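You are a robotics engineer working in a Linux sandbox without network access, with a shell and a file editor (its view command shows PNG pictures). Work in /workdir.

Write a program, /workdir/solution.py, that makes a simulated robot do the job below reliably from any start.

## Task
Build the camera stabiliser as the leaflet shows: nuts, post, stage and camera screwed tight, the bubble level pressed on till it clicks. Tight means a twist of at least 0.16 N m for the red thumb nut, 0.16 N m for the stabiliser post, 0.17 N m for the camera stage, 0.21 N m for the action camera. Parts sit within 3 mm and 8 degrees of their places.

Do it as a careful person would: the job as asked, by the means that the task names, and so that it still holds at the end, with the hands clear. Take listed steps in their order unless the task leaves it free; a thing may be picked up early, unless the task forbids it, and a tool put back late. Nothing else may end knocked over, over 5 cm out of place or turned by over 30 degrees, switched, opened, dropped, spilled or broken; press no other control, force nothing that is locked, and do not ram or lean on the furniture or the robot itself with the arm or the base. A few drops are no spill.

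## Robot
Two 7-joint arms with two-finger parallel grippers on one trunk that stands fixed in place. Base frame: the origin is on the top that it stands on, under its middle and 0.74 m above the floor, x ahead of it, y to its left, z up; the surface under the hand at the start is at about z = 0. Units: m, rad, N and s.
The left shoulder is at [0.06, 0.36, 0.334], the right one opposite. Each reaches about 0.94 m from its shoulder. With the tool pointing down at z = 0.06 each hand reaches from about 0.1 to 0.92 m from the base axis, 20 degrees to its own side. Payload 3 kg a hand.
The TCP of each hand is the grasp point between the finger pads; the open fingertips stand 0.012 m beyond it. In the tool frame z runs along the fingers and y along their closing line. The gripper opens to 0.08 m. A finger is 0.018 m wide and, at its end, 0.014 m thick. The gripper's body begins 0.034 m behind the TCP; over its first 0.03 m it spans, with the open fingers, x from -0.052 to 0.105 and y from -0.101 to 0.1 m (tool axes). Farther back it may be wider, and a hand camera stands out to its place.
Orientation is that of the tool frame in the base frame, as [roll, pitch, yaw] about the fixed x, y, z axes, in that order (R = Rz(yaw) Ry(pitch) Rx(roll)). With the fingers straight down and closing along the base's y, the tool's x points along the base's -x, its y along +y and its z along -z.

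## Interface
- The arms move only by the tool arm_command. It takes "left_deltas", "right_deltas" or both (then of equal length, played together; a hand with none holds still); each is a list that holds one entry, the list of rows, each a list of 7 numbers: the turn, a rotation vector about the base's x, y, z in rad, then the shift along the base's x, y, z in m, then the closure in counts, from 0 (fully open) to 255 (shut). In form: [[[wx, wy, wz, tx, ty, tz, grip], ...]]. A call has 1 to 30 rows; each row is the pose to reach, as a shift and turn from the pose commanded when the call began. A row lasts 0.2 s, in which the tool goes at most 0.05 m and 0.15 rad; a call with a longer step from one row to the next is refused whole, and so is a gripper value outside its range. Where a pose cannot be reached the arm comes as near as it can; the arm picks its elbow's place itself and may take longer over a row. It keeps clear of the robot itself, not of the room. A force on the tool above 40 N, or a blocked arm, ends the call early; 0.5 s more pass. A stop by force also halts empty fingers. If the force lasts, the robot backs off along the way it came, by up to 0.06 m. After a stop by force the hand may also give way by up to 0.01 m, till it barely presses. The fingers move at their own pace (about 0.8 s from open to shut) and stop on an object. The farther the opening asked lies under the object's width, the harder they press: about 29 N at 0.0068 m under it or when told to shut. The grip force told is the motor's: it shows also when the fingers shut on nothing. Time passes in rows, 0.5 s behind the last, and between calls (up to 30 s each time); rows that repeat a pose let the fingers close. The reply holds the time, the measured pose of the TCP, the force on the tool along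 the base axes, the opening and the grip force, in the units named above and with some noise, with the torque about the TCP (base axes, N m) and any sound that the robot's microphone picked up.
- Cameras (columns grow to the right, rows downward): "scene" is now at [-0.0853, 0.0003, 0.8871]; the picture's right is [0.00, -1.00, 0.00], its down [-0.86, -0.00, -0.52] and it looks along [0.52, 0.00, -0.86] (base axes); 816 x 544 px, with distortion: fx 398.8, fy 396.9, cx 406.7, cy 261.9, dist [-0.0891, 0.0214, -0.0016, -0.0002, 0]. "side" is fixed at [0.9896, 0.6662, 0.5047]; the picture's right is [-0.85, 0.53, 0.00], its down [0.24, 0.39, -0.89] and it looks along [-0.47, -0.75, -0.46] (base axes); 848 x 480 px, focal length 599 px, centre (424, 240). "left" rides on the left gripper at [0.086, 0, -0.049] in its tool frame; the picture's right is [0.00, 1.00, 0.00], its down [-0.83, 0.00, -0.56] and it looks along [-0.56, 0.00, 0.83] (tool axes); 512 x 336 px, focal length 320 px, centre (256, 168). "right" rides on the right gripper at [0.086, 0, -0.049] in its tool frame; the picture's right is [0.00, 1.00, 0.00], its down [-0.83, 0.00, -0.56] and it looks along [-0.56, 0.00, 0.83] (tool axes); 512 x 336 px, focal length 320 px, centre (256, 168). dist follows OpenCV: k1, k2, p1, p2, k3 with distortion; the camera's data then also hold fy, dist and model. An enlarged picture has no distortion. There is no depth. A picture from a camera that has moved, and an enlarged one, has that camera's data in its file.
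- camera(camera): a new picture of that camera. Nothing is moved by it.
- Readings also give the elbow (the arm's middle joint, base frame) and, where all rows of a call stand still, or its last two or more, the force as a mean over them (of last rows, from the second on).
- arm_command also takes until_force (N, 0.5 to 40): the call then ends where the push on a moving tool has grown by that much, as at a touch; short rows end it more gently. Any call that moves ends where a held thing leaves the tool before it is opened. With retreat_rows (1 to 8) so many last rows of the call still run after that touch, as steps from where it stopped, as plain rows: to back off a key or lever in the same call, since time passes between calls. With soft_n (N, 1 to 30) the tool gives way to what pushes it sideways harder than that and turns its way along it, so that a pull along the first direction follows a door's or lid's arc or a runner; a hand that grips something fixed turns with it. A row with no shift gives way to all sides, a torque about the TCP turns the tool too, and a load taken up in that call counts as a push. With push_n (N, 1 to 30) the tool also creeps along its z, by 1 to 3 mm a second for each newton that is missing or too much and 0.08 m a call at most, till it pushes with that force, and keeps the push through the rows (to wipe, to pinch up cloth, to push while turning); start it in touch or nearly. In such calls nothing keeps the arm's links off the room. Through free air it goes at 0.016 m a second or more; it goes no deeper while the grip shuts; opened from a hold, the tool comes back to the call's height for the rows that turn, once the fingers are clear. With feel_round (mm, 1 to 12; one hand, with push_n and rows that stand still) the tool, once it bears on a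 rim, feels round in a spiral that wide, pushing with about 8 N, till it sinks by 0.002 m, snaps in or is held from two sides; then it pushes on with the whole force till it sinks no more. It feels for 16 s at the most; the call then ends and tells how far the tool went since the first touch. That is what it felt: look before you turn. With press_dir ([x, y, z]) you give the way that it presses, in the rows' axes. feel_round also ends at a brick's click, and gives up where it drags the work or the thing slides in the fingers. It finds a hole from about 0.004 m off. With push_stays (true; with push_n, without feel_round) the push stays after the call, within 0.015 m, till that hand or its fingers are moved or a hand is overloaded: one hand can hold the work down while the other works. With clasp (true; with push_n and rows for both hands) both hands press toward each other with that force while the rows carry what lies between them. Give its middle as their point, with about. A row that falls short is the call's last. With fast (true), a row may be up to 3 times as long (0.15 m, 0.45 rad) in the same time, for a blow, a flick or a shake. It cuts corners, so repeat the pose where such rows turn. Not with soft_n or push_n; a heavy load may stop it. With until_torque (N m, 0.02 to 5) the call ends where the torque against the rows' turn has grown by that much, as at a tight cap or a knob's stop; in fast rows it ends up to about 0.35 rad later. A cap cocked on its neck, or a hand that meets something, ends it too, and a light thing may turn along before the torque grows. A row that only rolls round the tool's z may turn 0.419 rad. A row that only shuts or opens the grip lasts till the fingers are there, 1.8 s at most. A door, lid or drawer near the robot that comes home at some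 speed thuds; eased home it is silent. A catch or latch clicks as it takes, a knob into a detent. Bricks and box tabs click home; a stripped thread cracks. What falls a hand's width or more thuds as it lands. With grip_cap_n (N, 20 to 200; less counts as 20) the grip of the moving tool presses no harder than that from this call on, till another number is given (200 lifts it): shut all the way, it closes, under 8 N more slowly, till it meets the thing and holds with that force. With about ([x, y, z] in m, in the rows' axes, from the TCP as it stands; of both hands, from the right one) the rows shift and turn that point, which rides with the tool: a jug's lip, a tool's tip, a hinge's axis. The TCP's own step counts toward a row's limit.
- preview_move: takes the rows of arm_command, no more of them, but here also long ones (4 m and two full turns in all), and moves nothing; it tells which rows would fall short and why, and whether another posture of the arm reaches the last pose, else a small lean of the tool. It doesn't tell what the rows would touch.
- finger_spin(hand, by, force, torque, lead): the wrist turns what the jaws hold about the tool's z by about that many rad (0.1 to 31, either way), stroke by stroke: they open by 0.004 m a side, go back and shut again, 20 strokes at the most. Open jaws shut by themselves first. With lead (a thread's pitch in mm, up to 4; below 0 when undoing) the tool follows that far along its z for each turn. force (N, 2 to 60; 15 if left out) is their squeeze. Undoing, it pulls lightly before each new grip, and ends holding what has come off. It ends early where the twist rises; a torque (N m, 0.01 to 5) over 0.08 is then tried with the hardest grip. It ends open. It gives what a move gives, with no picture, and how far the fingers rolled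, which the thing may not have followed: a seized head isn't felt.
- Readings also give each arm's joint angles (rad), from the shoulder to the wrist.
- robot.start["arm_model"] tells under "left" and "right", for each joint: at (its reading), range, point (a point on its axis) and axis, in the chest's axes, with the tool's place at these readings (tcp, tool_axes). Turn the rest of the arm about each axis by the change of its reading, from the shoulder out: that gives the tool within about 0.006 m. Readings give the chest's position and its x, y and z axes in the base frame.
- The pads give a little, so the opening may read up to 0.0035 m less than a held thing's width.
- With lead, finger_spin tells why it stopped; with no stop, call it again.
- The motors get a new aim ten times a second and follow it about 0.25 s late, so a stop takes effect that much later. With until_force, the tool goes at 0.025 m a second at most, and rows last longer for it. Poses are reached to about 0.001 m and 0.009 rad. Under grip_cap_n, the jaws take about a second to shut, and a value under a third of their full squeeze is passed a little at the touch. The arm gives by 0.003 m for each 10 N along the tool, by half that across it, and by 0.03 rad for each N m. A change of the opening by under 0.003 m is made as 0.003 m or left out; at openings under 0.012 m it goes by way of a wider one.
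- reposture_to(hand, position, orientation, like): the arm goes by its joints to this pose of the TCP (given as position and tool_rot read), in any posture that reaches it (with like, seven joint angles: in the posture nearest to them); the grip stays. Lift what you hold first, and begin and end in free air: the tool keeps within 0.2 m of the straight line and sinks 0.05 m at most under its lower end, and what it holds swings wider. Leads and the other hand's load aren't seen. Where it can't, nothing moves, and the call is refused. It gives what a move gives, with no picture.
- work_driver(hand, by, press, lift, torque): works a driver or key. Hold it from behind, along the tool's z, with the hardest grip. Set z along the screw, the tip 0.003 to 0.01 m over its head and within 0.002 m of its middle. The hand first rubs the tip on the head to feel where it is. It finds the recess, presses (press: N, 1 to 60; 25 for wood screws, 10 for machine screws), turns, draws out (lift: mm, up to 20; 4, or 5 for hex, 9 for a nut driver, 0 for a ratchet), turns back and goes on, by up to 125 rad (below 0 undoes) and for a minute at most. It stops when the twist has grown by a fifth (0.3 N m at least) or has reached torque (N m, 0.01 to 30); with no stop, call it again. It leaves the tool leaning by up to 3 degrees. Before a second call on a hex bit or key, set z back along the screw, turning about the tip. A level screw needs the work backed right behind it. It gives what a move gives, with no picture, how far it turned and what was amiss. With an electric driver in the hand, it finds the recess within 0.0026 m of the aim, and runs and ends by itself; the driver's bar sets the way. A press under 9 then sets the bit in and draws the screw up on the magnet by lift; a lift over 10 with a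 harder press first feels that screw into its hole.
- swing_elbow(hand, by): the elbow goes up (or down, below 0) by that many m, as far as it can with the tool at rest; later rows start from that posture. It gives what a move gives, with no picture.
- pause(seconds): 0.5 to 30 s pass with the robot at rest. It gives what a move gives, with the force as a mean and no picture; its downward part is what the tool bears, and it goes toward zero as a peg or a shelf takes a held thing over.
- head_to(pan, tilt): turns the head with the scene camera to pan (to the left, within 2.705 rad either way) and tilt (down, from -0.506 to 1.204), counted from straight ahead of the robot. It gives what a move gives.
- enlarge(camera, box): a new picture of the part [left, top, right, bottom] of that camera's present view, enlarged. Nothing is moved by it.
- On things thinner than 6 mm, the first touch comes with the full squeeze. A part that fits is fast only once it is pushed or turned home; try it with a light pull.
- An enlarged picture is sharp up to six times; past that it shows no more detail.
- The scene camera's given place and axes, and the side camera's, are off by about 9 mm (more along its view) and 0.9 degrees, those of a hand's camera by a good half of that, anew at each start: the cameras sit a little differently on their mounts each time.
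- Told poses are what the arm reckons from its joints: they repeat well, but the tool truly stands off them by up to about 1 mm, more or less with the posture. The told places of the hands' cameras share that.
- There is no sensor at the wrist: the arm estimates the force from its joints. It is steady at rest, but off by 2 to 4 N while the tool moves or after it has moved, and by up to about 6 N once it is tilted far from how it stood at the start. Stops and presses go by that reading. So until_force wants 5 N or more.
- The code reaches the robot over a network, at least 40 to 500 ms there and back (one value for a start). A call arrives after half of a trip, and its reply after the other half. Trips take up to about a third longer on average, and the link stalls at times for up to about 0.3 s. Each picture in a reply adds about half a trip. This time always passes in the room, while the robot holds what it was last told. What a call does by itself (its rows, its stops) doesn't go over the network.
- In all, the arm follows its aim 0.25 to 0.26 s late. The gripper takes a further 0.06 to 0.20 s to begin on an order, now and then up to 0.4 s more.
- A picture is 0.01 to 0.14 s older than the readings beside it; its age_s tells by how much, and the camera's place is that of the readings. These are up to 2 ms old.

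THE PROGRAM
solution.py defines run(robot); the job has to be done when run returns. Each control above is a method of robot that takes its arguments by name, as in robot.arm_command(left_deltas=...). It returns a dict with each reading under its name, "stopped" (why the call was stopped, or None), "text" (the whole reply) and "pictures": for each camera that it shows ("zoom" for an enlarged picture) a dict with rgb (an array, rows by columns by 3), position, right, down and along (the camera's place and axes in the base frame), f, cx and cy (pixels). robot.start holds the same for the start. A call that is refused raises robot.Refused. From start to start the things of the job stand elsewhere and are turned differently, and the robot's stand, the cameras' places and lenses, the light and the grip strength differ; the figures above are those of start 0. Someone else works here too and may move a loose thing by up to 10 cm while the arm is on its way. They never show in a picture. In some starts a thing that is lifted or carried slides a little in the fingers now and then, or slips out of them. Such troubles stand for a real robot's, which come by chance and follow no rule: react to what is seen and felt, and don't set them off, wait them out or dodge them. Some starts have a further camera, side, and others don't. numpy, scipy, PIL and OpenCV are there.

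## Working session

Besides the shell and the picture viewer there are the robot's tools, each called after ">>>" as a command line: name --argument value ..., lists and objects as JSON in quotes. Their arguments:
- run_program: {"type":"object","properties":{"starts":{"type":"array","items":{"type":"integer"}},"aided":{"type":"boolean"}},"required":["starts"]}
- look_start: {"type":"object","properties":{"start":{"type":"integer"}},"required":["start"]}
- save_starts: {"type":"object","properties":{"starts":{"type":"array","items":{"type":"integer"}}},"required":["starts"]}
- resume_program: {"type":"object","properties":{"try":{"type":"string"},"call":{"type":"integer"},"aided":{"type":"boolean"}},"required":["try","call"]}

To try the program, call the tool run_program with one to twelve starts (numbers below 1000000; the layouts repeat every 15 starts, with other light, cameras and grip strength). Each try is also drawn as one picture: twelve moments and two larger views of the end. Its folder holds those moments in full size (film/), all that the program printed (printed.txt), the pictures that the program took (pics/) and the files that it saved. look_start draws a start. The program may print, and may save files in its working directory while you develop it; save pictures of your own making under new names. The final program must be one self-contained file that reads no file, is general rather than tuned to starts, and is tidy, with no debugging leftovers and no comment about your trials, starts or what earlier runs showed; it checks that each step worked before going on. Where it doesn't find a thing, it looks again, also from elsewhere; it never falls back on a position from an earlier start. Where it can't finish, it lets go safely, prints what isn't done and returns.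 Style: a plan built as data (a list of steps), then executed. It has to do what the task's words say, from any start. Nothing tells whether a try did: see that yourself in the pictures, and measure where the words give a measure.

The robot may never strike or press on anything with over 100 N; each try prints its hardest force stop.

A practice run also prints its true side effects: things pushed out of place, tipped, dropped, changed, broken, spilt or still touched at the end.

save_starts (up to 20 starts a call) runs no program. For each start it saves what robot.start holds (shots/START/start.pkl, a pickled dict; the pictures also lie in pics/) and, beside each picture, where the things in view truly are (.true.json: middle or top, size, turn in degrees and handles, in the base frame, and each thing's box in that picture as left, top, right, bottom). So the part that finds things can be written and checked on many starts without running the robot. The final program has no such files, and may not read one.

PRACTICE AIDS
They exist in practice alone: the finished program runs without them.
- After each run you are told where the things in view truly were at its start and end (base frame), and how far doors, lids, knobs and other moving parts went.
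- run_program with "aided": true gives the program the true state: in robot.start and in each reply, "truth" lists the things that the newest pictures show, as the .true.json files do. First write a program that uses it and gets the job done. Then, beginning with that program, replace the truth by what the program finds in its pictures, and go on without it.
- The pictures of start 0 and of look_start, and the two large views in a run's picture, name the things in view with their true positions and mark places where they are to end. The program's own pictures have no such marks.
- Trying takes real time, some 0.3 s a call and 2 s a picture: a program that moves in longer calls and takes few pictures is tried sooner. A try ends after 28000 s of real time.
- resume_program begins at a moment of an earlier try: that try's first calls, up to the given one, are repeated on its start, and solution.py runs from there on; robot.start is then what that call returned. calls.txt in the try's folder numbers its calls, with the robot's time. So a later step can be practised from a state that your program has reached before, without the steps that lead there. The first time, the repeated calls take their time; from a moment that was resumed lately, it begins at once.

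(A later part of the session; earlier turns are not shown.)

```bash
cd /workdir; cat src/c_vision.py
```

```text
# ---------------------------------------------------------------------------- vision

ANY = (-1e3, -999, 999, 1e3)
COLOURS = {  # hue, saturation and value, each rising, level and falling, with the mat as reference
    "dark": (ANY, ANY, (-1, 0, 0.28, 0.40)),
    "steel": (ANY, (-1, 0, 0.14, 0.24), (0.18, 0.28, 9, 10)),
    "brass": ((36, 40, 85, 95), (0.26, 0.40, 9, 10), (0.12, 0.22, 9, 10)),
    "dull brass": ((30, 34, 85, 95), (0.62, 0.72, 9, 10), (0.12, 0.22, 9, 10)),
    "glint": ((50, 60, 100, 125), (0.12, 0.19, 9, 10), (0.70, 0.85, 9, 10)),
    "red": ((-25, -15, 11, 17), (0.40, 0.55, 9, 10), (0.08, 0.15, 9, 10)),
    "orange": ((9, 15, 27, 33), (0.48, 0.60, 9, 10), (0.10, 0.18, 9, 10)),
    "green": ((62, 72, 125, 140), (0.35, 0.50, 9, 10), (0.12, 0.25, 9, 10)),
    "blue": ((180, 195, 240, 255), (0.35, 0.50, 9, 10), (0.06, 0.12, 9, 10)),
    "wood": ((24, 30, 42, 47), (0.30, 0.40, 0.65, 0.78), (0.12, 0.22, 9, 10)),
    "paper": (ANY, (-1, 0, 0.16, 0.24), (0.50, 0.65, 9, 10)),
    "mat": ((38, 44, 62, 75), (0.10, 0.17, 0.29, 0.36), (0.25, 0.40, 0.8, 1.0)),
}
MAT_COLOUR = np.array([0.57, 0.55, 0.44])
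DIRECTIONS = 8
PLAUSIBLE, CLEAR, SURE = 0.18, 0.38, 0.48  # scores of likeness
HAIR, CLOSE, WIDE = 1.2 * MM, 4 * MM, 18 * MM  # margins to obstacles


def grid(xs, ys, z):
    return np.array(list(product(np.arange(*xs), np.arange(*ys), [z])))


def camera_pose(picture):
    axes = np.column_stack([picture["right"], picture["down"], picture["along"]])
    return Pose(picture["position"], Rotation.from_matrix(axes).as_matrix())


class View:
    """A picture, with its camera's pose corrected by the mount's error."""

    def __init__(self, picture, mount, mat_colour):
        self.told = camera_pose(picture)
        self.pose, self.mat_colour = self.told @ mount, mat_colour
        self.in_the_way = []
        self.f, self.centre = picture["f"], np.array([picture["cx"], picture["cy"]]) - 0.5
        self.rgb = cv2.GaussianBlur(picture["rgb"].astype("f4"), (0, 0), 0.9)
        self.tones = np.sqrt(self.rgb * 255 + 400)
        self.size = np.array(self.rgb.shape[1::-1])

    @property
    def eye(self):
        return self.pose.p

    def project(self, points, pose=None):
        Q = (pose or self.pose).local(points)
        return self.centre + self.f * Q[..., :2] / np.maximum(Q[..., 2:], 1e-3)

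    def shows(self, pixels, margin=3):
        return ((pixels > margin) & (pixels < self.size - 1 - margin)).all(-1)

    def scale(self, point):
        """Metres to a pixel."""
        return norm(point - self.eye) / self.f

    def on_plane(self, pixels, z):
        rays = np.insert((pixels - self.centre) / self.f, 2, 1, axis=-1) @ self.pose.R.T
        return self.eye + rays * (z - self.eye[2]) / rays[..., 2:]

    def colour_at(self, points):
        pixels = self.project(points)
        u, v = pixels[self.shows(pixels)].round().astype(int).T
        return np.median(self.rgb[v, u], axis=0)

    def middle_of(self, colour, points):
        """The pixel in the middle of those points that have a colour."""
        pixels = self.project(points)
        pixels = pixels[self.shows(pixels)]
        u, v = pixels.round().astype(int).T
        return np.average(pixels, axis=0, weights=self.colour_map(colour)[v, u] + 1e-3)

    @cached_property
    def colour_maps(self):
        hsv = cv2.cvtColor(self.rgb * (MAT_COLOUR / self.mat_colour).astype("f4"), cv2.COLOR_RGB2HSV)
        channels = (hsv[..., 0] + 60) % 360 - 60, hsv[..., 1], hsv[..., 2]
        maps = {name: np.prod([np.minimum((c - a) / (b - a), (e - c) / (e - d)).clip(0, 1)
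                               for c, (a, b, d, e) in zip(channels, ranges)], axis=0)
                for name, ranges in COLOURS.items()}
        maps["brass"] = np.max([maps["brass"], maps["dull brass"], maps["glint"]], axis=0)
        return np.array(list(maps.values()))

    def colour_map(self, colour):
        return self.colour_maps[list(COLOURS).index(colour)]

    def only(self, colour):
        """This view with nothing in it but the patches of one colour."""
        view = copy(self)
        view.tones = cv2.merge([cv2.GaussianBlur(self.colour_map(colour), (0, 0), 1.5) * 60] * 3)
        return view

    @cached_property
    def edge_maps(self):
        """For each direction of an edge, how clearly one runs near each pixel."""
        gx, gy = (cv2.Sobel(self.tones, cv2.CV_32F, *d, scale=1 / 8) for d in ((1, 0), (0, 1)))
        xx, xy, yy = (gx * gx).sum(2), (gx * gy).sum(2), (gy * gy).sum(2)
        energy = xx + yy + 1e-6
        strength = energy / (energy + 30)
        maps = []
        for angle in np.arange(DIRECTIONS) * np.pi / DIRECTIONS:
            c, s = float(np.cos(angle)), float(np.sin(angle))
            aligned = (s * s * xx - 2 * s * c * xy + c * c * yy) / energy
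            maps.append(cv2.GaussianBlur(strength * aligned ** 4, (0, 0), 1.0))
        return np.array(maps)

    def tangents(self, points, directions):
        pixels = self.project(points)
        return pixels, unit(self.project(points + 1e-4 * directions) - pixels)

    def edges_near(self, points, directions, reach):
        """The picture's edges across from the model's: their pixels, normals and weights."""
        pixels, along = self.tangents(points, directions)
        across = along[:, ::-1] * (1, -1)
        span = max(2.0, reach / self.scale(points.mean(0)))
        offsets = np.arange(-np.ceil(span) - 2, np.ceil(span) + 3)
        grid = (pixels[:, None, None] + offsets[:, None, None] * across[:, None, None]
                + np.array([[-1.5], [0], [1.5]]) * along[:, None, None])
        profile = cv2.remap(self.tones, grid.reshape(len(points), -1, 2).astype("f4"), None, cv2.INTER_LINEAR,
                            borderMode=cv2.BORDER_REPLICATE).reshape(len(points), -1, 3, 3).mean(2)
        slope = norm(profile[:, 2:] - profile[:, :-2]) / 2
        before, here, after, offsets = slope[:, :-2], slope[:, 1:-1], slope[:, 2:], offsets[2:-2]
        peaks = (here >= after) & (here > before)
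        best = np.arange(len(points)), np.argmax(peaks * np.sqrt(here) * np.exp(-0.7 * (offsets / span) ** 2), 1)
        a, b, c = before[best], here[best], after[best]
        shift = offsets[best[1]] + np.clip((a - c) / 2 / np.minimum(a - 2 * b + c, -1e-6), -0.5, 0.5)
        return pixels + shift[:, None] * across, across, np.clip((b - 1) / 5, 0, 1) * peaks.any(1)

    def in_sight(self, points, others):
        return self.shows(self.project(points)) & ~hidden(points, self.eye, [*others, *self.in_the_way])


def spacing(kind):
    return max(1.5 * MM, kind.radius / 40)


def fit(things, views, reaches, give, others=(), mount=False, about=None):
    """Moves the things as one, so that their edges meet those in the pictures.

    `reaches` are the search widths in mm, pass by pass. `give` is how far the present pose may
    be off: along x, y, z in mm and round them in degrees, about the middle or a given point. With
    `mount`, the error of the camera's mount is found as well, given to the views and returned.
    """
    give = np.r_[give, [10, 10, 10, 1, 1, 1] * mount] * np.tile(np.repeat([MM, DEG], 3), 1 + mount)
    middle = np.mean([t.centre for t in things], axis=0) if about is None else about
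    error, moved = views[0].told.inverse() @ views[0].pose, np.zeros(len(give))
    for reach in reaches:
        found = []
        for view, thing in product(views, things):
            points, tangents = thing.outline(view.eye, spacing(thing.kind))
            seen = view.in_sight(points, [t for t in (*things, *others) if t is not thing])
            if seen.any():
                found.append((view, points[seen], *view.edges_near(points[seen], tangents[seen], reach * MM)))
        if not found:
            break

        def changes(x):
            x = x * give
            motion = Pose().turned(x[3:6], middle).shifted(x[:3])
            return motion, error @ Pose(x[6:9], turn(x[9:])) if mount else None

        def misses(x):
            motion, fixed = changes(x)
            return np.concatenate([((view.project(motion(points), fixed and view.told @ fixed) - pixels) * across)
                                   .sum(1) * view.scale(middle) / MM for view, points, pixels, across, _ in found])

        x = np.zeros(len(give))
        miss, trust = misses(x), np.concatenate([f[-1] for f in found])
        J = np.column_stack([(misses(1e-3 * e) - miss) / 1e-3 for e in np.eye(len(x))])
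        for share in (0.6, 0.6, 0.3, 0.3, 0.3):
            weights = trust / (1 + ((miss + J @ x) / (share * reach)) ** 2) / reach
            x = -np.linalg.solve(J.T @ (J * weights[:, None]) + np.eye(len(x)), J.T @ (weights * miss) + moved)
        motion, fixed = changes(x)
        middle, moved = motion(middle), moved + x
        for thing in things:
            thing.pose = motion @ thing.pose
        if mount:
            error = fixed
            for view in views:
                view.pose = view.told @ error
    return error


def likeness(things, views, others=(), enough=np.inf):
    """From 0 to 1: how well the things' edges and colours agree with the pictures.

    It is lowered if most of their outline is out of sight, unless `enough` points of it show.
    """
    edges, colours, total = [], [], 0
    for view, thing in product(views, things):
        hiding = [t for t in (*things, *others) if t is not thing]
        points, tangents = thing.outline(view.eye, spacing(thing.kind))
        seen = view.in_sight(points, hiding)
        total += len(points)
        if seen.any():
            slack = max(0.4 * MM, 0.9 * view.scale(thing.centre), thing.kind.radius / 150)
            pixels, _, trust = view.edges_near(points[seen], tangents[seen], 1.5 * slack)
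            miss = norm(pixels - view.project(points[seen])) * view.scale(thing.centre)
            edges.extend(trust * np.exp(-(miss / slack) ** 2))
            points, colour = thing.face(view.eye)
            seen = view.in_sight(points, hiding)
            u, v = view.project(points[seen]).round().astype(int).T
            colours.extend(view.colour_maps[colour[seen], v, u])
    if not edges or not colours:
        return 0.0
    return np.mean(edges) * (0.2 + 0.8 * np.mean(colours)) * min(1, len(edges) / min(total / 1.5, enough))


def slide(view, thing, others, window):
    """Shifts the thing to where the picture looks most like it, and scores it there."""
    points, tangents = thing.outline(view.eye, max(2.5 * MM, thing.kind.radius / 25))
    seen = ~hidden(points, view.eye, others)
    pixels, along = view.tangents(points[seen], tangents[seen])
    direction = np.round(np.arctan2(along[:, 1], along[:, 0]) / np.pi * DIRECTIONS).astype(int) % DIRECTIONS
    skin, colour = thing.face(view.eye)
    shown = ~hidden(skin, view.eye, others)
    if min(seen.mean(), shown.mean()) < 0.3:
        return
    span = int(window / view.scale(thing.centre))
    shifts = np.array(list(product(np.arange(-span, span + 1, 1 if span < 12 else 2), repeat=2)))

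    def mean(maps, layer, at):
        u, v = (np.clip(at[:, k, None].round().astype(int) + shifts[:, k], 0, view.size[k] - 1) for k in (0, 1))
        return maps[layer[:, None], v, u].mean(0)

    scores = (mean(view.edge_maps, direction, pixels)
              * (0.1 + mean(view.colour_maps, colour[shown], view.project(skin[shown]))))
    target = view.on_plane(view.project(thing.centre) + shifts[scores.argmax()], thing.centre[2])
    thing.pose, thing.score = thing.pose.shifted(target - thing.centre), scores.max()


def blobs(view, kind, region):
    """Pixels where the picture has a patch of the kind's colour and size, the clearest first."""
    solid = kind.solids[0]
    size = np.sort(solid.half)[1] / view.scale(view.on_plane(view.size / 2, 0))
    shrink = max(1.0, size / 6)
    colours = {solid.colour, "steel" if kind is STAGE else "green" if kind is LEVEL else solid.colour}

    def blurred(image, by):
        image = cv2.resize(image, None, fx=1 / shrink, fy=1 / shrink, interpolation=cv2.INTER_AREA)
        return cv2.GaussianBlur(image, (0, 0), by * size / shrink)

    ground = cv2.medianBlur(view.tones.clip(0, 255).astype("u1"), 2 * min(int(3 * size), 100) + 1)
    stands_out = (norm(view.tones - ground) / 20).clip(0.2, 1)
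    match = np.max([view.colour_map(c) for c in colours], axis=0) * stands_out
    enclosed = np.sort([blurred(edges, 1.0) for edges in view.edge_maps], axis=0)[:5].mean(0)
    match = (blurred(match, 0.7) - blurred(match, 1.8)) * enclosed / (enclosed + 0.02)
    v, u = np.nonzero((match == cv2.dilate(match, np.ones((5, 5)))) & (match > 0.02))
    pixels = ((np.c_[u, v] + 0.5) * shrink - 0.5)[np.argsort(-match[v, u])]
    return pixels[region(view.on_plane(pixels, MAT_HEIGHT + min(kind.height / 2, 0.03)))]


class Bench:
    """What is known to stand on the bench."""

    def __init__(self):
        self.clear()

    def clear(self):
        self.mat, self.fixtures, self.built, self.loose = None, [], [], []

    @property
    def things(self):
        return [t for t in (self.mat, *self.fixtures, *self.built, *self.loose) if t]

    def outside(self, points):
        """How far points lie beyond the mat's edge, seen from above."""
        return (np.abs(self.mat.pose.local(points)[..., :2]) - MAT.solids[1].half[:2]).max(-1)

    def in_area(self, points):
        """Whether points lie on or near the mat, and not behind the leaflet."""
        inside = self.outside(points) < 0.16
        for leaflet in self.fixtures[:1]:
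            local = leaflet.pose.local(points)
            inside &= (local[..., 1] < 0.01) | (np.abs(local[..., 0]) > LEAFLET.solids[0].half[0])
        return inside

    @property
    def foot(self):
        return self.built[0]

    def move_work(self, pose):
        """Puts the foot there, with all that is built on it."""
        foot = self.foot.pose
        motion = Pose().turned(Z * (pose.yaw - foot.yaw), foot.p).shifted(pose.p - foot.p)
        for thing in self.built:
            thing.pose = motion @ thing.pose

    @contextmanager
    def without(self, thing):
        things = self.loose if thing in self.loose else self.built
        index = things.index(thing)
        things.remove(thing)
        try:
            yield
        finally:
            things.insert(index, thing)

    def apart_from(self, *things):
        return [t for t in self.things if t not in things]

    def is_clear(self, spheres, margin, close_to=()):
        """Whether spheres keep a margin; near some things, and then the ground, a hair is enough."""
        centres, radii = spheres[:, :3], spheres[:, 3]
        if (centres[:, 2] - radii).min() < (HAIR if close_to else margin):
            return False
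        things, grown = self.things, radii[:, None] + margin
        middles = np.array([thing.centre for thing in things])
        apart = norm(middles - middles.clip((centres - grown).min(0), (centres + grown).max(0)))
        for thing in (thing for thing, distance in zip(things, apart) if distance < thing.kind.radius):
            needed = radii + (HAIR if close_to and thing in (self.mat, *close_to) else margin)
            near = (norm(centres - thing.centre) < thing.kind.radius + needed) & (centres[:, 2] < thing.top + needed)
            if near.any() and (thing.distance(centres[near]) < needed[near]).any():
                return False
        return True

    def intrusion(self, spheres):
        """How far spheres reach into the clutter that may lie to the left and right of the mat."""
        beyond = np.abs(self.mat.pose.local(spheres[:, :3])[:, 0]) - MAT.solids[1].half[0] - 0.05
        return max(0.0, (np.minimum(beyond, 0.1 - spheres[:, 2]) + spheres[:, 3]).max())

    def height_over_ground(self, kind, pose):
        points = pose(kind.hull)
        on_mat = self.outside(points) < 0 if self.mat else kind is not MAT
        return (points[:, 2] - MAT_HEIGHT * on_mat).min()

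    def rest(self, view, kind, pose):
        """The pose, moved along the line of sight till the thing lies on the ground."""
        for _ in range(3):
            sight = view.eye - pose(kind.centre)
            pose = pose.shifted(-sight / sight[2] * self.height_over_ground(kind, pose))
        return pose

    def attitudes(self, kind, place):
        """The orientations in which a kind can lie at a place; upright comes first."""
        if kind in (MAT, LEAFLET):
            return [turn(Z * (90 + a) * DEG) for a in range(-15, 16, 3)]
        found, step = [], 22.5 if kind.round and kind.radius < 0.05 else 15
        for up in kind.rests:
            yaws = [0] if kind.round and abs(up[2]) == 1 else np.arange(0, 180 if kind.reversible else 360, step)
            found += [turn(Z * yaw * DEG) @ turn(swing(up, Z)) for yaw in yaws]
        if kind.round and abs(self.outside(place)) < kind.radius + 0.008:
            beyond = self.mat.pose.local(place)[:2]
            near = np.abs(beyond) > MAT.solids[1].half[:2] - kind.radius - 0.008
            for out in {(near[0], 0), (0, near[1]), tuple(near)} - {(0, 0)}:
                axis = np.cross(Z, self.mat.pose.R[:, :2] @ unit(np.sign(beyond) * out))
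                found += [turn(axis * a * DEG) @ turn(swing(up, Z))
                          for a in (14, 26, 38, 50) for up in kind.rests if abs(up[2]) == 1]
        return found

    def candidates(self, view, kind, pixel, others, only_upright=False):
        """The likeliest ways for a kind to lie at a pixel, fitted and scored."""
        anchor = kind.solids[0]
        place = view.on_plane(pixel, MAT_HEIGHT + anchor.pose.p[2])
        window = np.clip(anchor.half.max() - 0.4 * np.median(anchor.half), 0.009, 0.07)
        found = []
        for R in self.attitudes(kind, place)[:1 if only_upright else None]:
            found.append(Thing(kind, self.rest(view, kind, Pose(place - R @ anchor.pose.p, R))))
            slide(view, found[-1], others, window)
        found = sorted(found, key=lambda t: -t.score)[:8 if kind in (HANDLE, CAMERA) else 4]
        for thing in found:
            standing = thing.pose.tilt < DEG
            lean = 0 if standing and (kind.round or kind.radius > 0.1) else 6
            coarse = max(1, kind.radius / 0.06)
            if window > 0.03:
                slide(view, thing, others, window / 2)
            for reaches in ((4 * coarse, 3 * coarse), (2 * coarse, 1.5)):
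                thing.pose = self.rest(view, kind, thing.pose)
                fit([thing], [view], reaches, (10, 10, 0, lean, lean, 10), others)
            thing.score = likeness([thing], [view], others) * (1 if standing else 0.92)
        return sorted(found, key=lambda t: -t.score)

    def recognise(self, views, wanted, region, known, expected=()):
        """Finds up to the wanted number of each kind, apart from the known things."""
        found = []
        for big, (only_upright, needed) in product((True, False), ((True, CLEAR), (False, PLAUSIBLE))):
            others, guesses = [*known, *found], []
            lacking = {k: n - sum(t.kind is k for t in found) for k, n in wanted.items()
                       if (k.radius > 0.035) == big and (k.round or not only_upright)}
            for view, kind in product(views, lacking):
                hints = [view.project(t.pose(kind.solids[0].pose.p)) for t in expected if t.kind is kind]
                pixels = np.vstack([*hints, blobs(view, kind, region)])
                pixels = pixels[~hidden(view.on_plane(pixels, 0.015), view.eye, others)]
                for pixel in pixels[:lacking[kind] + (16 if only_upright else 5 if big else 10)] if lacking[kind] else ():
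                    if big and any(t.kind is kind and t.score > SURE for t, _ in guesses):
                        break
                    guesses.append((self.candidates(view, kind, pixel, others, only_upright)[0], view))
            accepted = []
            for guess, view in sorted(guesses, key=lambda g: -g[0].score):
                points = guess.pose(guess.kind.hull)
                taken = hidden(points + 0.2 * (points - view.eye), view.eye, accepted).mean() > 0.6
                clash = any((t.distance(points) < -2 * MM).mean() > 0.04 or norm(t.centre - guess.centre) < 0.01
                            for t in (*others, *accepted) if t.kind is not MAT)
                if guess.score > needed and lacking[guess.kind] and region(guess.centre) and not (taken or clash):
                    accepted.append(guess)
                    lacking[guess.kind] -= 1
            found += accepted
        return found
```

```bash
cd /workdir; cat src/e_grasps.py; cat dev/wrap.py; cat dev/x_top.py; cat dev/fl.py; ls dev runs
```

```text
# ---------------------------------------------------------------------------- taking and laying down

BACK_OFF = 0.055


@dataclass
class Grasp:
    pose: Pose
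    gap: float
    width: float
    load: Thing               # the part in the tool's frame
    margin: float
    cost: float

    @property
    def before(self):
        return self.pose.shifted(-self.pose.axis * BACK_OFF)


def tool_axes(thing, grip):
    """The orientations in which the fingers can close on a grip."""
    axis = thing.pose.axis
    if grip.axis is None:
        level = unit(swing(Z, axis)) if abs(axis[2]) < 0.999 else thing.pose.R[:, 0]
        closings = [turn(axis * a * DEG) @ level for a in range(0, 360, 15)]
    else:
        closings = [sign * thing.pose.R @ grip.axis for sign in (1, -1)]
    for y in closings:
        if abs(y[2]) < 0.6:
            down = unit(y * y[2] - Z)
            leans = range(-50, 51, 10) if abs(y[2]) < 0.1 or grip.axis is not None else [0]
            for z in [turn(y * a * DEG) @ down for a in leans] + [-axis] * bool(abs(y @ axis) < 0.01 and axis[2] > 0.5):
                yield np.column_stack([np.cross(y, z), y, z])


def grasps(bench, thing, to_mount):
    """The free ways to take a thing, the best first; `to_mount` keeps those it can be mounted with."""
    found = []
    for grip in thing.kind.grips:
        for R in tool_axes(thing, grip):
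            tilt = angle_between(R[:, 2], -thing.pose.axis) / DEG
            camera_above = R[:, 0] @ thing.pose.axis > -0.1
            if to_mount and not (grip.tilt and grip.tilt[0] <= tilt <= grip.tilt[1] and camera_above):
                continue
            for shallow, play in product((0, 3, 5, 7, 8.5, 9.5, 10.5), (14, 8)):
                if tilt < 1 and grip.at[2] + shallow < FINGERTIP / MM + grip.floor:
                    continue
                pose = Pose(thing.pose(np.array(grip.at) * MM) - R[:, 2] * shallow * MM, R)
                gap = min(FULL_GAP, (grip.width + play) * MM)
                if not bench.is_clear(hand_at(pose, gap), CLOSE, [thing]):
                    continue
                swept = np.vstack([hand_at(pose.shifted(-R[:, 2] * d), gap) for d in np.linspace(0, BACK_OFF, 7)])
                margin = next((m for m in (WIDE, 0.01, CLOSE) if bench.is_clear(swept, m, [thing])), None)
                if margin:
                    cost = (0.5 * angle_between(R[:, 2], -Z) + abs(R[2, 1]) + 0.03 * shallow + 0.03 * (14 - play)
                            + 50 * (WIDE - margin) + 40 * bench.intrusion(swept))
                    load = thing.moved(pose.inverse())
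                    found.append(Grasp(pose, gap, grip.width * MM, load, margin, cost))
                    break
    return sorted(found, key=lambda g: g.cost)


def landings(load, R, gap):
    """Ways to lay a held part down over the origin: (cost, tool pose), the best first.

    Rests from which the part can be mounted are cheap. It may be let go a little tilted or high.
    """
    kind, found = load.kind, []
    spins = [turn(Z * a * DEG) for a in range(0, 360, 15 if kind.round else 360)]
    for up in {tuple((spin @ rest).round(6)) for rest in (*kind.ready, *kind.rests) for spin in spins}:
        full = swing(R @ load.pose.R @ up, Z)
        to_go = min(angle_between(np.array(up), ready) for ready in kind.ready)
        for left in np.linspace(0, kind.steady * DEG, 5 if to_go < DEG else 1) if norm(full) < 2 else ():
            tool = Pose(R=turn(full * max(0.0, 1 - left / max(norm(full), 1e-6))) @ R)
            part, hand = load.moved(tool), hand_at(tool, gap)
            lowest = part.hull[:, 2].min()
            drop = max(0.0, lowest - (hand[:, 2] - hand[:, 3]).min() + 2 * MM)
            if drop < 6 * MM and left <= norm(full):
                cost = 3 * to_go + 2 * left + 250 * drop + 0.1 * norm(full) + 0.5 * angle_between(tool.axis, -Z)
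                found.append((cost, tool.shifted(-np.r_[part.centre[:2], lowest - drop])))
    return sorted(found, key=lambda f: f[0])


def free_spots(bench, kind, shoulder):
    """Bare places on the mat, well apart, the roomiest first. An arm should not pass the work to get there."""
    x, y = MAT.solids[1].half[:2] - kind.radius - 0.015
    spots = bench.mat.pose(grid((-x, x, 0.015), (-y, y, 0.015), MAT_HEIGHT))
    room = np.min([t.distance(spots + Z * min(t.top - 0.02, 0.09)) - (0.07 if t.top > 0.08 else 0)
                   for t in bench.apart_from(bench.mat)], axis=0) - kind.radius
    ways, work = (spots - shoulder)[:, :2], (bench.foot.centre - shoulder)[:2]
    passing = norm(work - ways * np.minimum(ways @ work / norm(ways) ** 2, 1)[:, None])
    cost = 0.15 * np.abs(norm(ways) - 0.5) - np.minimum(room, 0.05) - np.minimum(passing, 0.18)
    chosen = []
    for spot in spots[np.argsort(cost)]:
        if len(chosen) < 12 and all(norm(spot - other) > 0.05 for other in chosen):
            chosen.append(spot)
    return chosen



# ======== DEV HARNESS
import pickle,time as _time,base64,traceback,functools,types
np.set_printoptions(precision=1,suppress=True,linewidth=250); cv2.setNumThreads(1)
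_log=open(OPT.get('log','log.txt'),'w'); _S=types.SimpleNamespace(n=0,t=0,depth=0,truth=[],views=[],job=None,t0=_time.time(),pic=0)
def L(*a): print('%5d %6.1f'%(_S.n,_S.t),' '*_S.depth,*a,file=_log,flush=True)
def PS(p): return '%s yaw %.1f tilt %.1f'%(p.p*1000,p.yaw/DEG,p.tilt/DEG)
def TS(t):
    s='%s %s s%.2f'%(t.kind.name,PS(t.pose),t.score)
    c=[u for u in _S.truth if u['name']==t.kind.name and 'tilt' in u]
    if c:
        u=min(c,key=lambda u:norm(t.centre-u['centre'])); s+=' | err %s true yaw %s tilt %s'%((t.centre-u['centre'])*1000,u['yaw'],u['tilt'])
    return s
class Proxy:
    def __init__(s,r,start): s._r=r; s.start=start; s.Refused=r.Refused
    def __getattr__(s,name):
        def call(**kw):
            _S.n+=1
            if _time.time()-_S.t0>OPT.get('wall',3600) or _S.n>OPT.get('calls',1800): L('LIMIT'); print('LIMIT'); raise SystemError
            try: r=getattr(s._r,name)(**kw)
            except s._r.Refused as e: _S.n-=OPT.get('refused_uncounted',0); L('REFUSED',name,e); raise
            _S.t=r.get('time',_S.t)
            if r.get('truth') and r.get('pictures'): _S.truth=r['truth']
            side=kw.get('hand') or ('left' if 'left_deltas' in kw else 'right' if 'right_deltas' in kw else None)
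            if side:
                rows=np.array(kw.get(side+'_deltas',[[[0]*7]])[0]); R=Rotation.from_euler('xyz',r[side+'_tool_rot']).as_matrix()
                extra=[l for l in r['text'].split('\n') if l and not l.startswith(('left_','right_','chest','head pan','time','left joints','right joints'))]
                L('.',side[0],name[:4]*(name!='arm_command'),'n%d'%len(rows),'g%d'%rows[-1][6],*['%s=%s'%(k[-6:],v) for k,v in kw.items() if k.startswith(('until','push','feel'))],'p',np.array(r[side+'_position'])*1000,'yaw %.1f tilt %.1f'%(Pose(R=R@DOWN).yaw/DEG,angle_between(R[:,2],-Z)/DEG),'F',r[side+'_wrist_force'],'T',r[side+'_ft_torque'],'gap %.1f gf %.0f el %.2f'%(r[side+'_finger_gap']*1000,r[side+'_grip_force'],r[side+'_elbow'][2]),'q',np.array(r[side+'_joint angles']) if len(rows)>8 else '',' | '.join(extra).replace('the commanded pose is now the measured one','').replace('the force on the tool changed by as much as','F').replace('the torque grew by the amount asked','T').replace(' (%s hand)'%side,'')[:300])
            return r
        return call
def _draw(view,things):
    im=view.rgb[...,::-1].clip(0,255).astype('u1').copy()
    for t in things:
        P,T=t.outline(view.eye,max(5*view.scale(t.centre),1*MM)); P=P[view.in_sight(P,[o for o in things if o is not t])]
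        for u in view.project(P): cv2.circle(im,(int(round(u[0])),int(round(u[1]))),0,(255,0,255),-1)
    return im
def _save(tag,extra=()):
    if not OPT.get('pics',1): _S.views=[]; return
    b=_S.job.bench; things=[t for t in [*b.things,*extra] if t]
    for v in _S.views[-3:]:
        _S.pic+=1; ex=[a.load.moved(v.tool) for a in _S.job.arms if a.load and hasattr(v,'tool') and tag in('line_up','measure_load')]
        try: cv2.imwrite('v%04d_%d_%s.jpg'%(_S.n,_S.pic,tag),_draw(v,things+ex),[1,80])
        except Exception as e: L('draw failed',e)
    _S.views=[]
def _wrap(cls,name,after=None,save=False):
    f=getattr(cls,name)
    @functools.wraps(f)
    def g(self,*a,**k):
        c0=_time.process_time(); L('>',name,*[x.kind.name if isinstance(x,Thing) else x.side if isinstance(x,Arm) else x.name if isinstance(x,Kind) else '' for x in a]); _S.depth+=1
        try:
            r=f(self,*a,**k)
            if after: after(self,r,*a)
            if save: _save(name)
            return r
        except Failed as e:
            L('FAILED',e); _save('failed_'+name); raise
        finally:
            _S.depth-=1
            if _time.process_time()-c0>8: L('cpu',name,'%.0f'%(_time.process_time()-c0))
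    setattr(cls,name,g)
def _all(self,r,*a):
    for t in self.bench.things: L(TS(t))
_snap=Camera.snap
def snap(self,*a): v=_snap(self,*a); _S.views.append(v); return v
Camera.snap=snap
_lk=likeness
def likeness(things,views,others=(),**k):
    s=_lk(things,views,others,**k)
    import sys
    fn=sys._getframe(1).f_code.co_name
    if fn in('grip','measure_load'): L('likeness',fn,'%.2f'%s,TS(things[0]))
    if fn=='seek_work': L('work %.2f'%s,PS(things[0].pose))
    return s
_wrap(Job,'lift',lambda s,r,a,t:L('illusion',(a.illusion(a.load.centre)-a.load.centre)*1000,turn_vector(a.illusion.R)/DEG,'known',PS(a.load.pose)),True)
_wrap(Eyes,'first_survey',_all,True); _wrap(Eyes,'survey',_all,True); _wrap(Eyes,'search',_all,True)
_wrap(Eyes,'calibrate',lambda s,r,a:(L('mount',a.camera.mount.p*1000,turn_vector(a.camera.mount.R)/DEG,a.camera.mat_colour),_all(s,r)),True)
_wrap(Eyes,'examine',lambda s,r,a,t:L(TS(t)),True)
_wrap(Job,'grip',lambda s,r,a,t,g,c:L('grasp',PS(g.pose),'gap %.0f margin %.0f cost %.2f'%(g.gap*1000,g.margin*1000,g.cost),'load',PS(a.load.pose)),True)
_wrap(Job,'line_up',lambda s,r,a,st:L('tip',r[0]*1000,'home',PS(r[1]),'load',PS(a.load.pose),'foot',PS(s.bench.foot.pose)),True)
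_wrap(Job,'sight',lambda s,r,a,st,p:L('height %.1f'%((p.pose.p[2]-s.seat(st).p[2])*1000),r,TS(p),'foot',TS(s.bench.foot)),True)
for _n in ('restage','lay_down','fetch','thread_on','free_hands','take_hold'): _wrap(Job,_n,None,_n=='restage')
_tt=Job.try_twist
def try_twist(s,a,g): r=_tt(s,a,g); L('twist %.2f'%r); return r
Job.try_twist=try_twist
for _n in ('turn_tight','push_to_click'): _wrap(Job,_n,lambda s,r,*a:L('felt',r))
_KINDS={k.name:k for k in (*PARTS,FOOT,PEG,PIN,MAT,LEAFLET)}
def _dump(job):
    b=job.bench; T=lambda ts:[(t.kind.name,t.pose.p.tolist(),t.pose.R.tolist(),float(t.score)) for t in ts]; P=lambda p:(p.p.tolist(),p.R.tolist())
    st={k:v for k,v in job.robot.start.items() if k not in('pictures','truth','text')}; st['text']=''
    st['pictures']={c:{k:(v.shape if k=='rgb' else np.array(v).tolist()) for k,v in p.items()} for c,p in job.robot.start['pictures'].items()}
    return dict(start=st,mat=T([b.mat]),fixtures=T(b.fixtures),built=T(b.built),loose=T(b.loose),left=len(job.to_do),n=_S.n,head=P(job.eyes.head_pose),
        cams=[(P(c.mount),c.mat_colour.tolist()) for c in [a.camera for a in job.arms]+[job.eyes.head]],cal=[a.calibrated for a in job.arms],closure=[a.closure for a in job.arms])
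def _step(f):
    def g(job,step):
        k=len(PLAN)-len(job.to_do)
        if k>=OPT.get('stop',99): raise SystemError
        L('=== STEP',k,step.name,'wall %.0f'%(_time.time()-_S.t0))
        if k and OPT.get('pics',1) and not getattr(step,'dumped',0): open('state%02d.txt'%k,'w').write(repr(_dump(job))); step.dumped=1
        return f(job,step)
    return g
_ACT={s:s.action for s in PLAN}
def run(robot):
    st=OPT.get('state')
    if st:
        for p in st['start']['pictures'].values(): p['rgb']=np.zeros(p['rgb'],'u1')
    job=_S.job=Job(Proxy(robot,st['start'] if st else robot.start),PLAN)
    if st:
        b=job.bench; T=lambda ts:[Thing(_KINDS[n],Pose(p,R),s) for n,p,R,s in ts]
        b.mat,=T(st['mat']); b.fixtures,b.built,b.loose=T(st['fixtures']),T(st['built']),T(st['loose']); job.to_do=job.to_do[-st['left']:]; _S.n=st['n']; job.eyes.head_pose=Pose(*st['head'])
        for c,(m,col) in zip([a.camera for a in job.arms]+[job.eyes.head],st['cams']): c.mount,c.mat_colour=Pose(*m),np.array(col)
        for a,c,cl in zip(job.arms,st['cal'],st['closure']): a.calibrated=c; a.closure=cl; a.read(robot.start); a.aim=a.pose
    for s in PLAN: s.action=_step(_ACT[s]); s.dumped=0
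    try:
        if 'extra' in globals(): extra(job)
        else: job.carry_out()
    except SystemError: pass
    except Exception: L(traceback.format_exc()); print(traceback.format_exc()[-500:])
    L('END left',len(job.to_do)); print('left',len(job.to_do),'t',_S.t,'wall %.0f'%(_time.time()-_S.t0))

PLAN[:]=[s for i,s in enumerate(PLAN) if i in (0,1,2,3,11,16,17,18,19)]
import sys,re
# usage: fl.py run from to [width]  : compact log between calls, without survey listings
run,a,b=sys.argv[1],int(sys.argv[2]),int(sys.argv[3]); w=int(sys.argv[4]) if len(sys.argv)>4 else 210
skip=None
for l in open('/workdir/runs/%s/log.txt'%run):
    m=re.match(r' *(\d+) +[\d.]+ ( *)(.*)',l)
    if not m or not a<=int(m[1])<=b: continue
    t=m[3]
    if t.startswith(('> survey','> search','> calibrate','> first')): skip=len(m[2])
    elif skip is not None and len(m[2])<=skip: skip=None
    if skip is not None and re.search(r' s[01]\.\d\d',t) and not t.startswith(('work','like')): continue
    t=re.sub(r' T \[.*?\]','',t) if '-T' not in sys.argv else t
    t=re.sub(r'; the commanded pose.*?(?=\||$)','',t); t=re.sub(r' +',' ',t).replace('[ ','[').replace(' ]',']').replace('counterweight','cw').replace('stabiliser ','')
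    print(m[1],t[:w])
dev:
bias.py
build.py
cal1.py
cal2.py
d1.py
dims.py
dry.py
e1.py
e2.py
e3.py
e4.py
e5.py
e6.py
e7.py
e8.py
ed.py
fl.py
geo.py
ik1.py
lib0.py
load.py
meas.py
mont.py
o1.py
o2.py
o3.py
off.py
q1.py
rect.py
s1.py
s2.py
s3.py
survey.py
t1.py
why.py
wrap.py
x1.py
x2.py
x_near.py
x_top.py

runs:
002_start2
003_start0
004_start0
005_start0
006_start10
007_start10
008_start10
008_start12
009_start10
010_start10
011_start10
012_start10
013_start15
013_start16
013_start17
013_start18
013_start19
013_start20
013_start21
013_start22
013_start23
013_start24
013_start25
013_start26
014_start15
014_start16
015_start15
016_start15
016_start17
016_start25
017_start16
017_start18
017_start19
017_start20
018_start15
018_start17
018_start25
018_start28
019_start17
020_start15
020_start16
020_start17
020_start18
020_start19
020_start20
020_start21
020_start22
020_start23
020_start25
021_start20
022_start20
023_start30
023_start31
023_start35
023_start36
023_start38
023_start39
023_start42
023_start44
```

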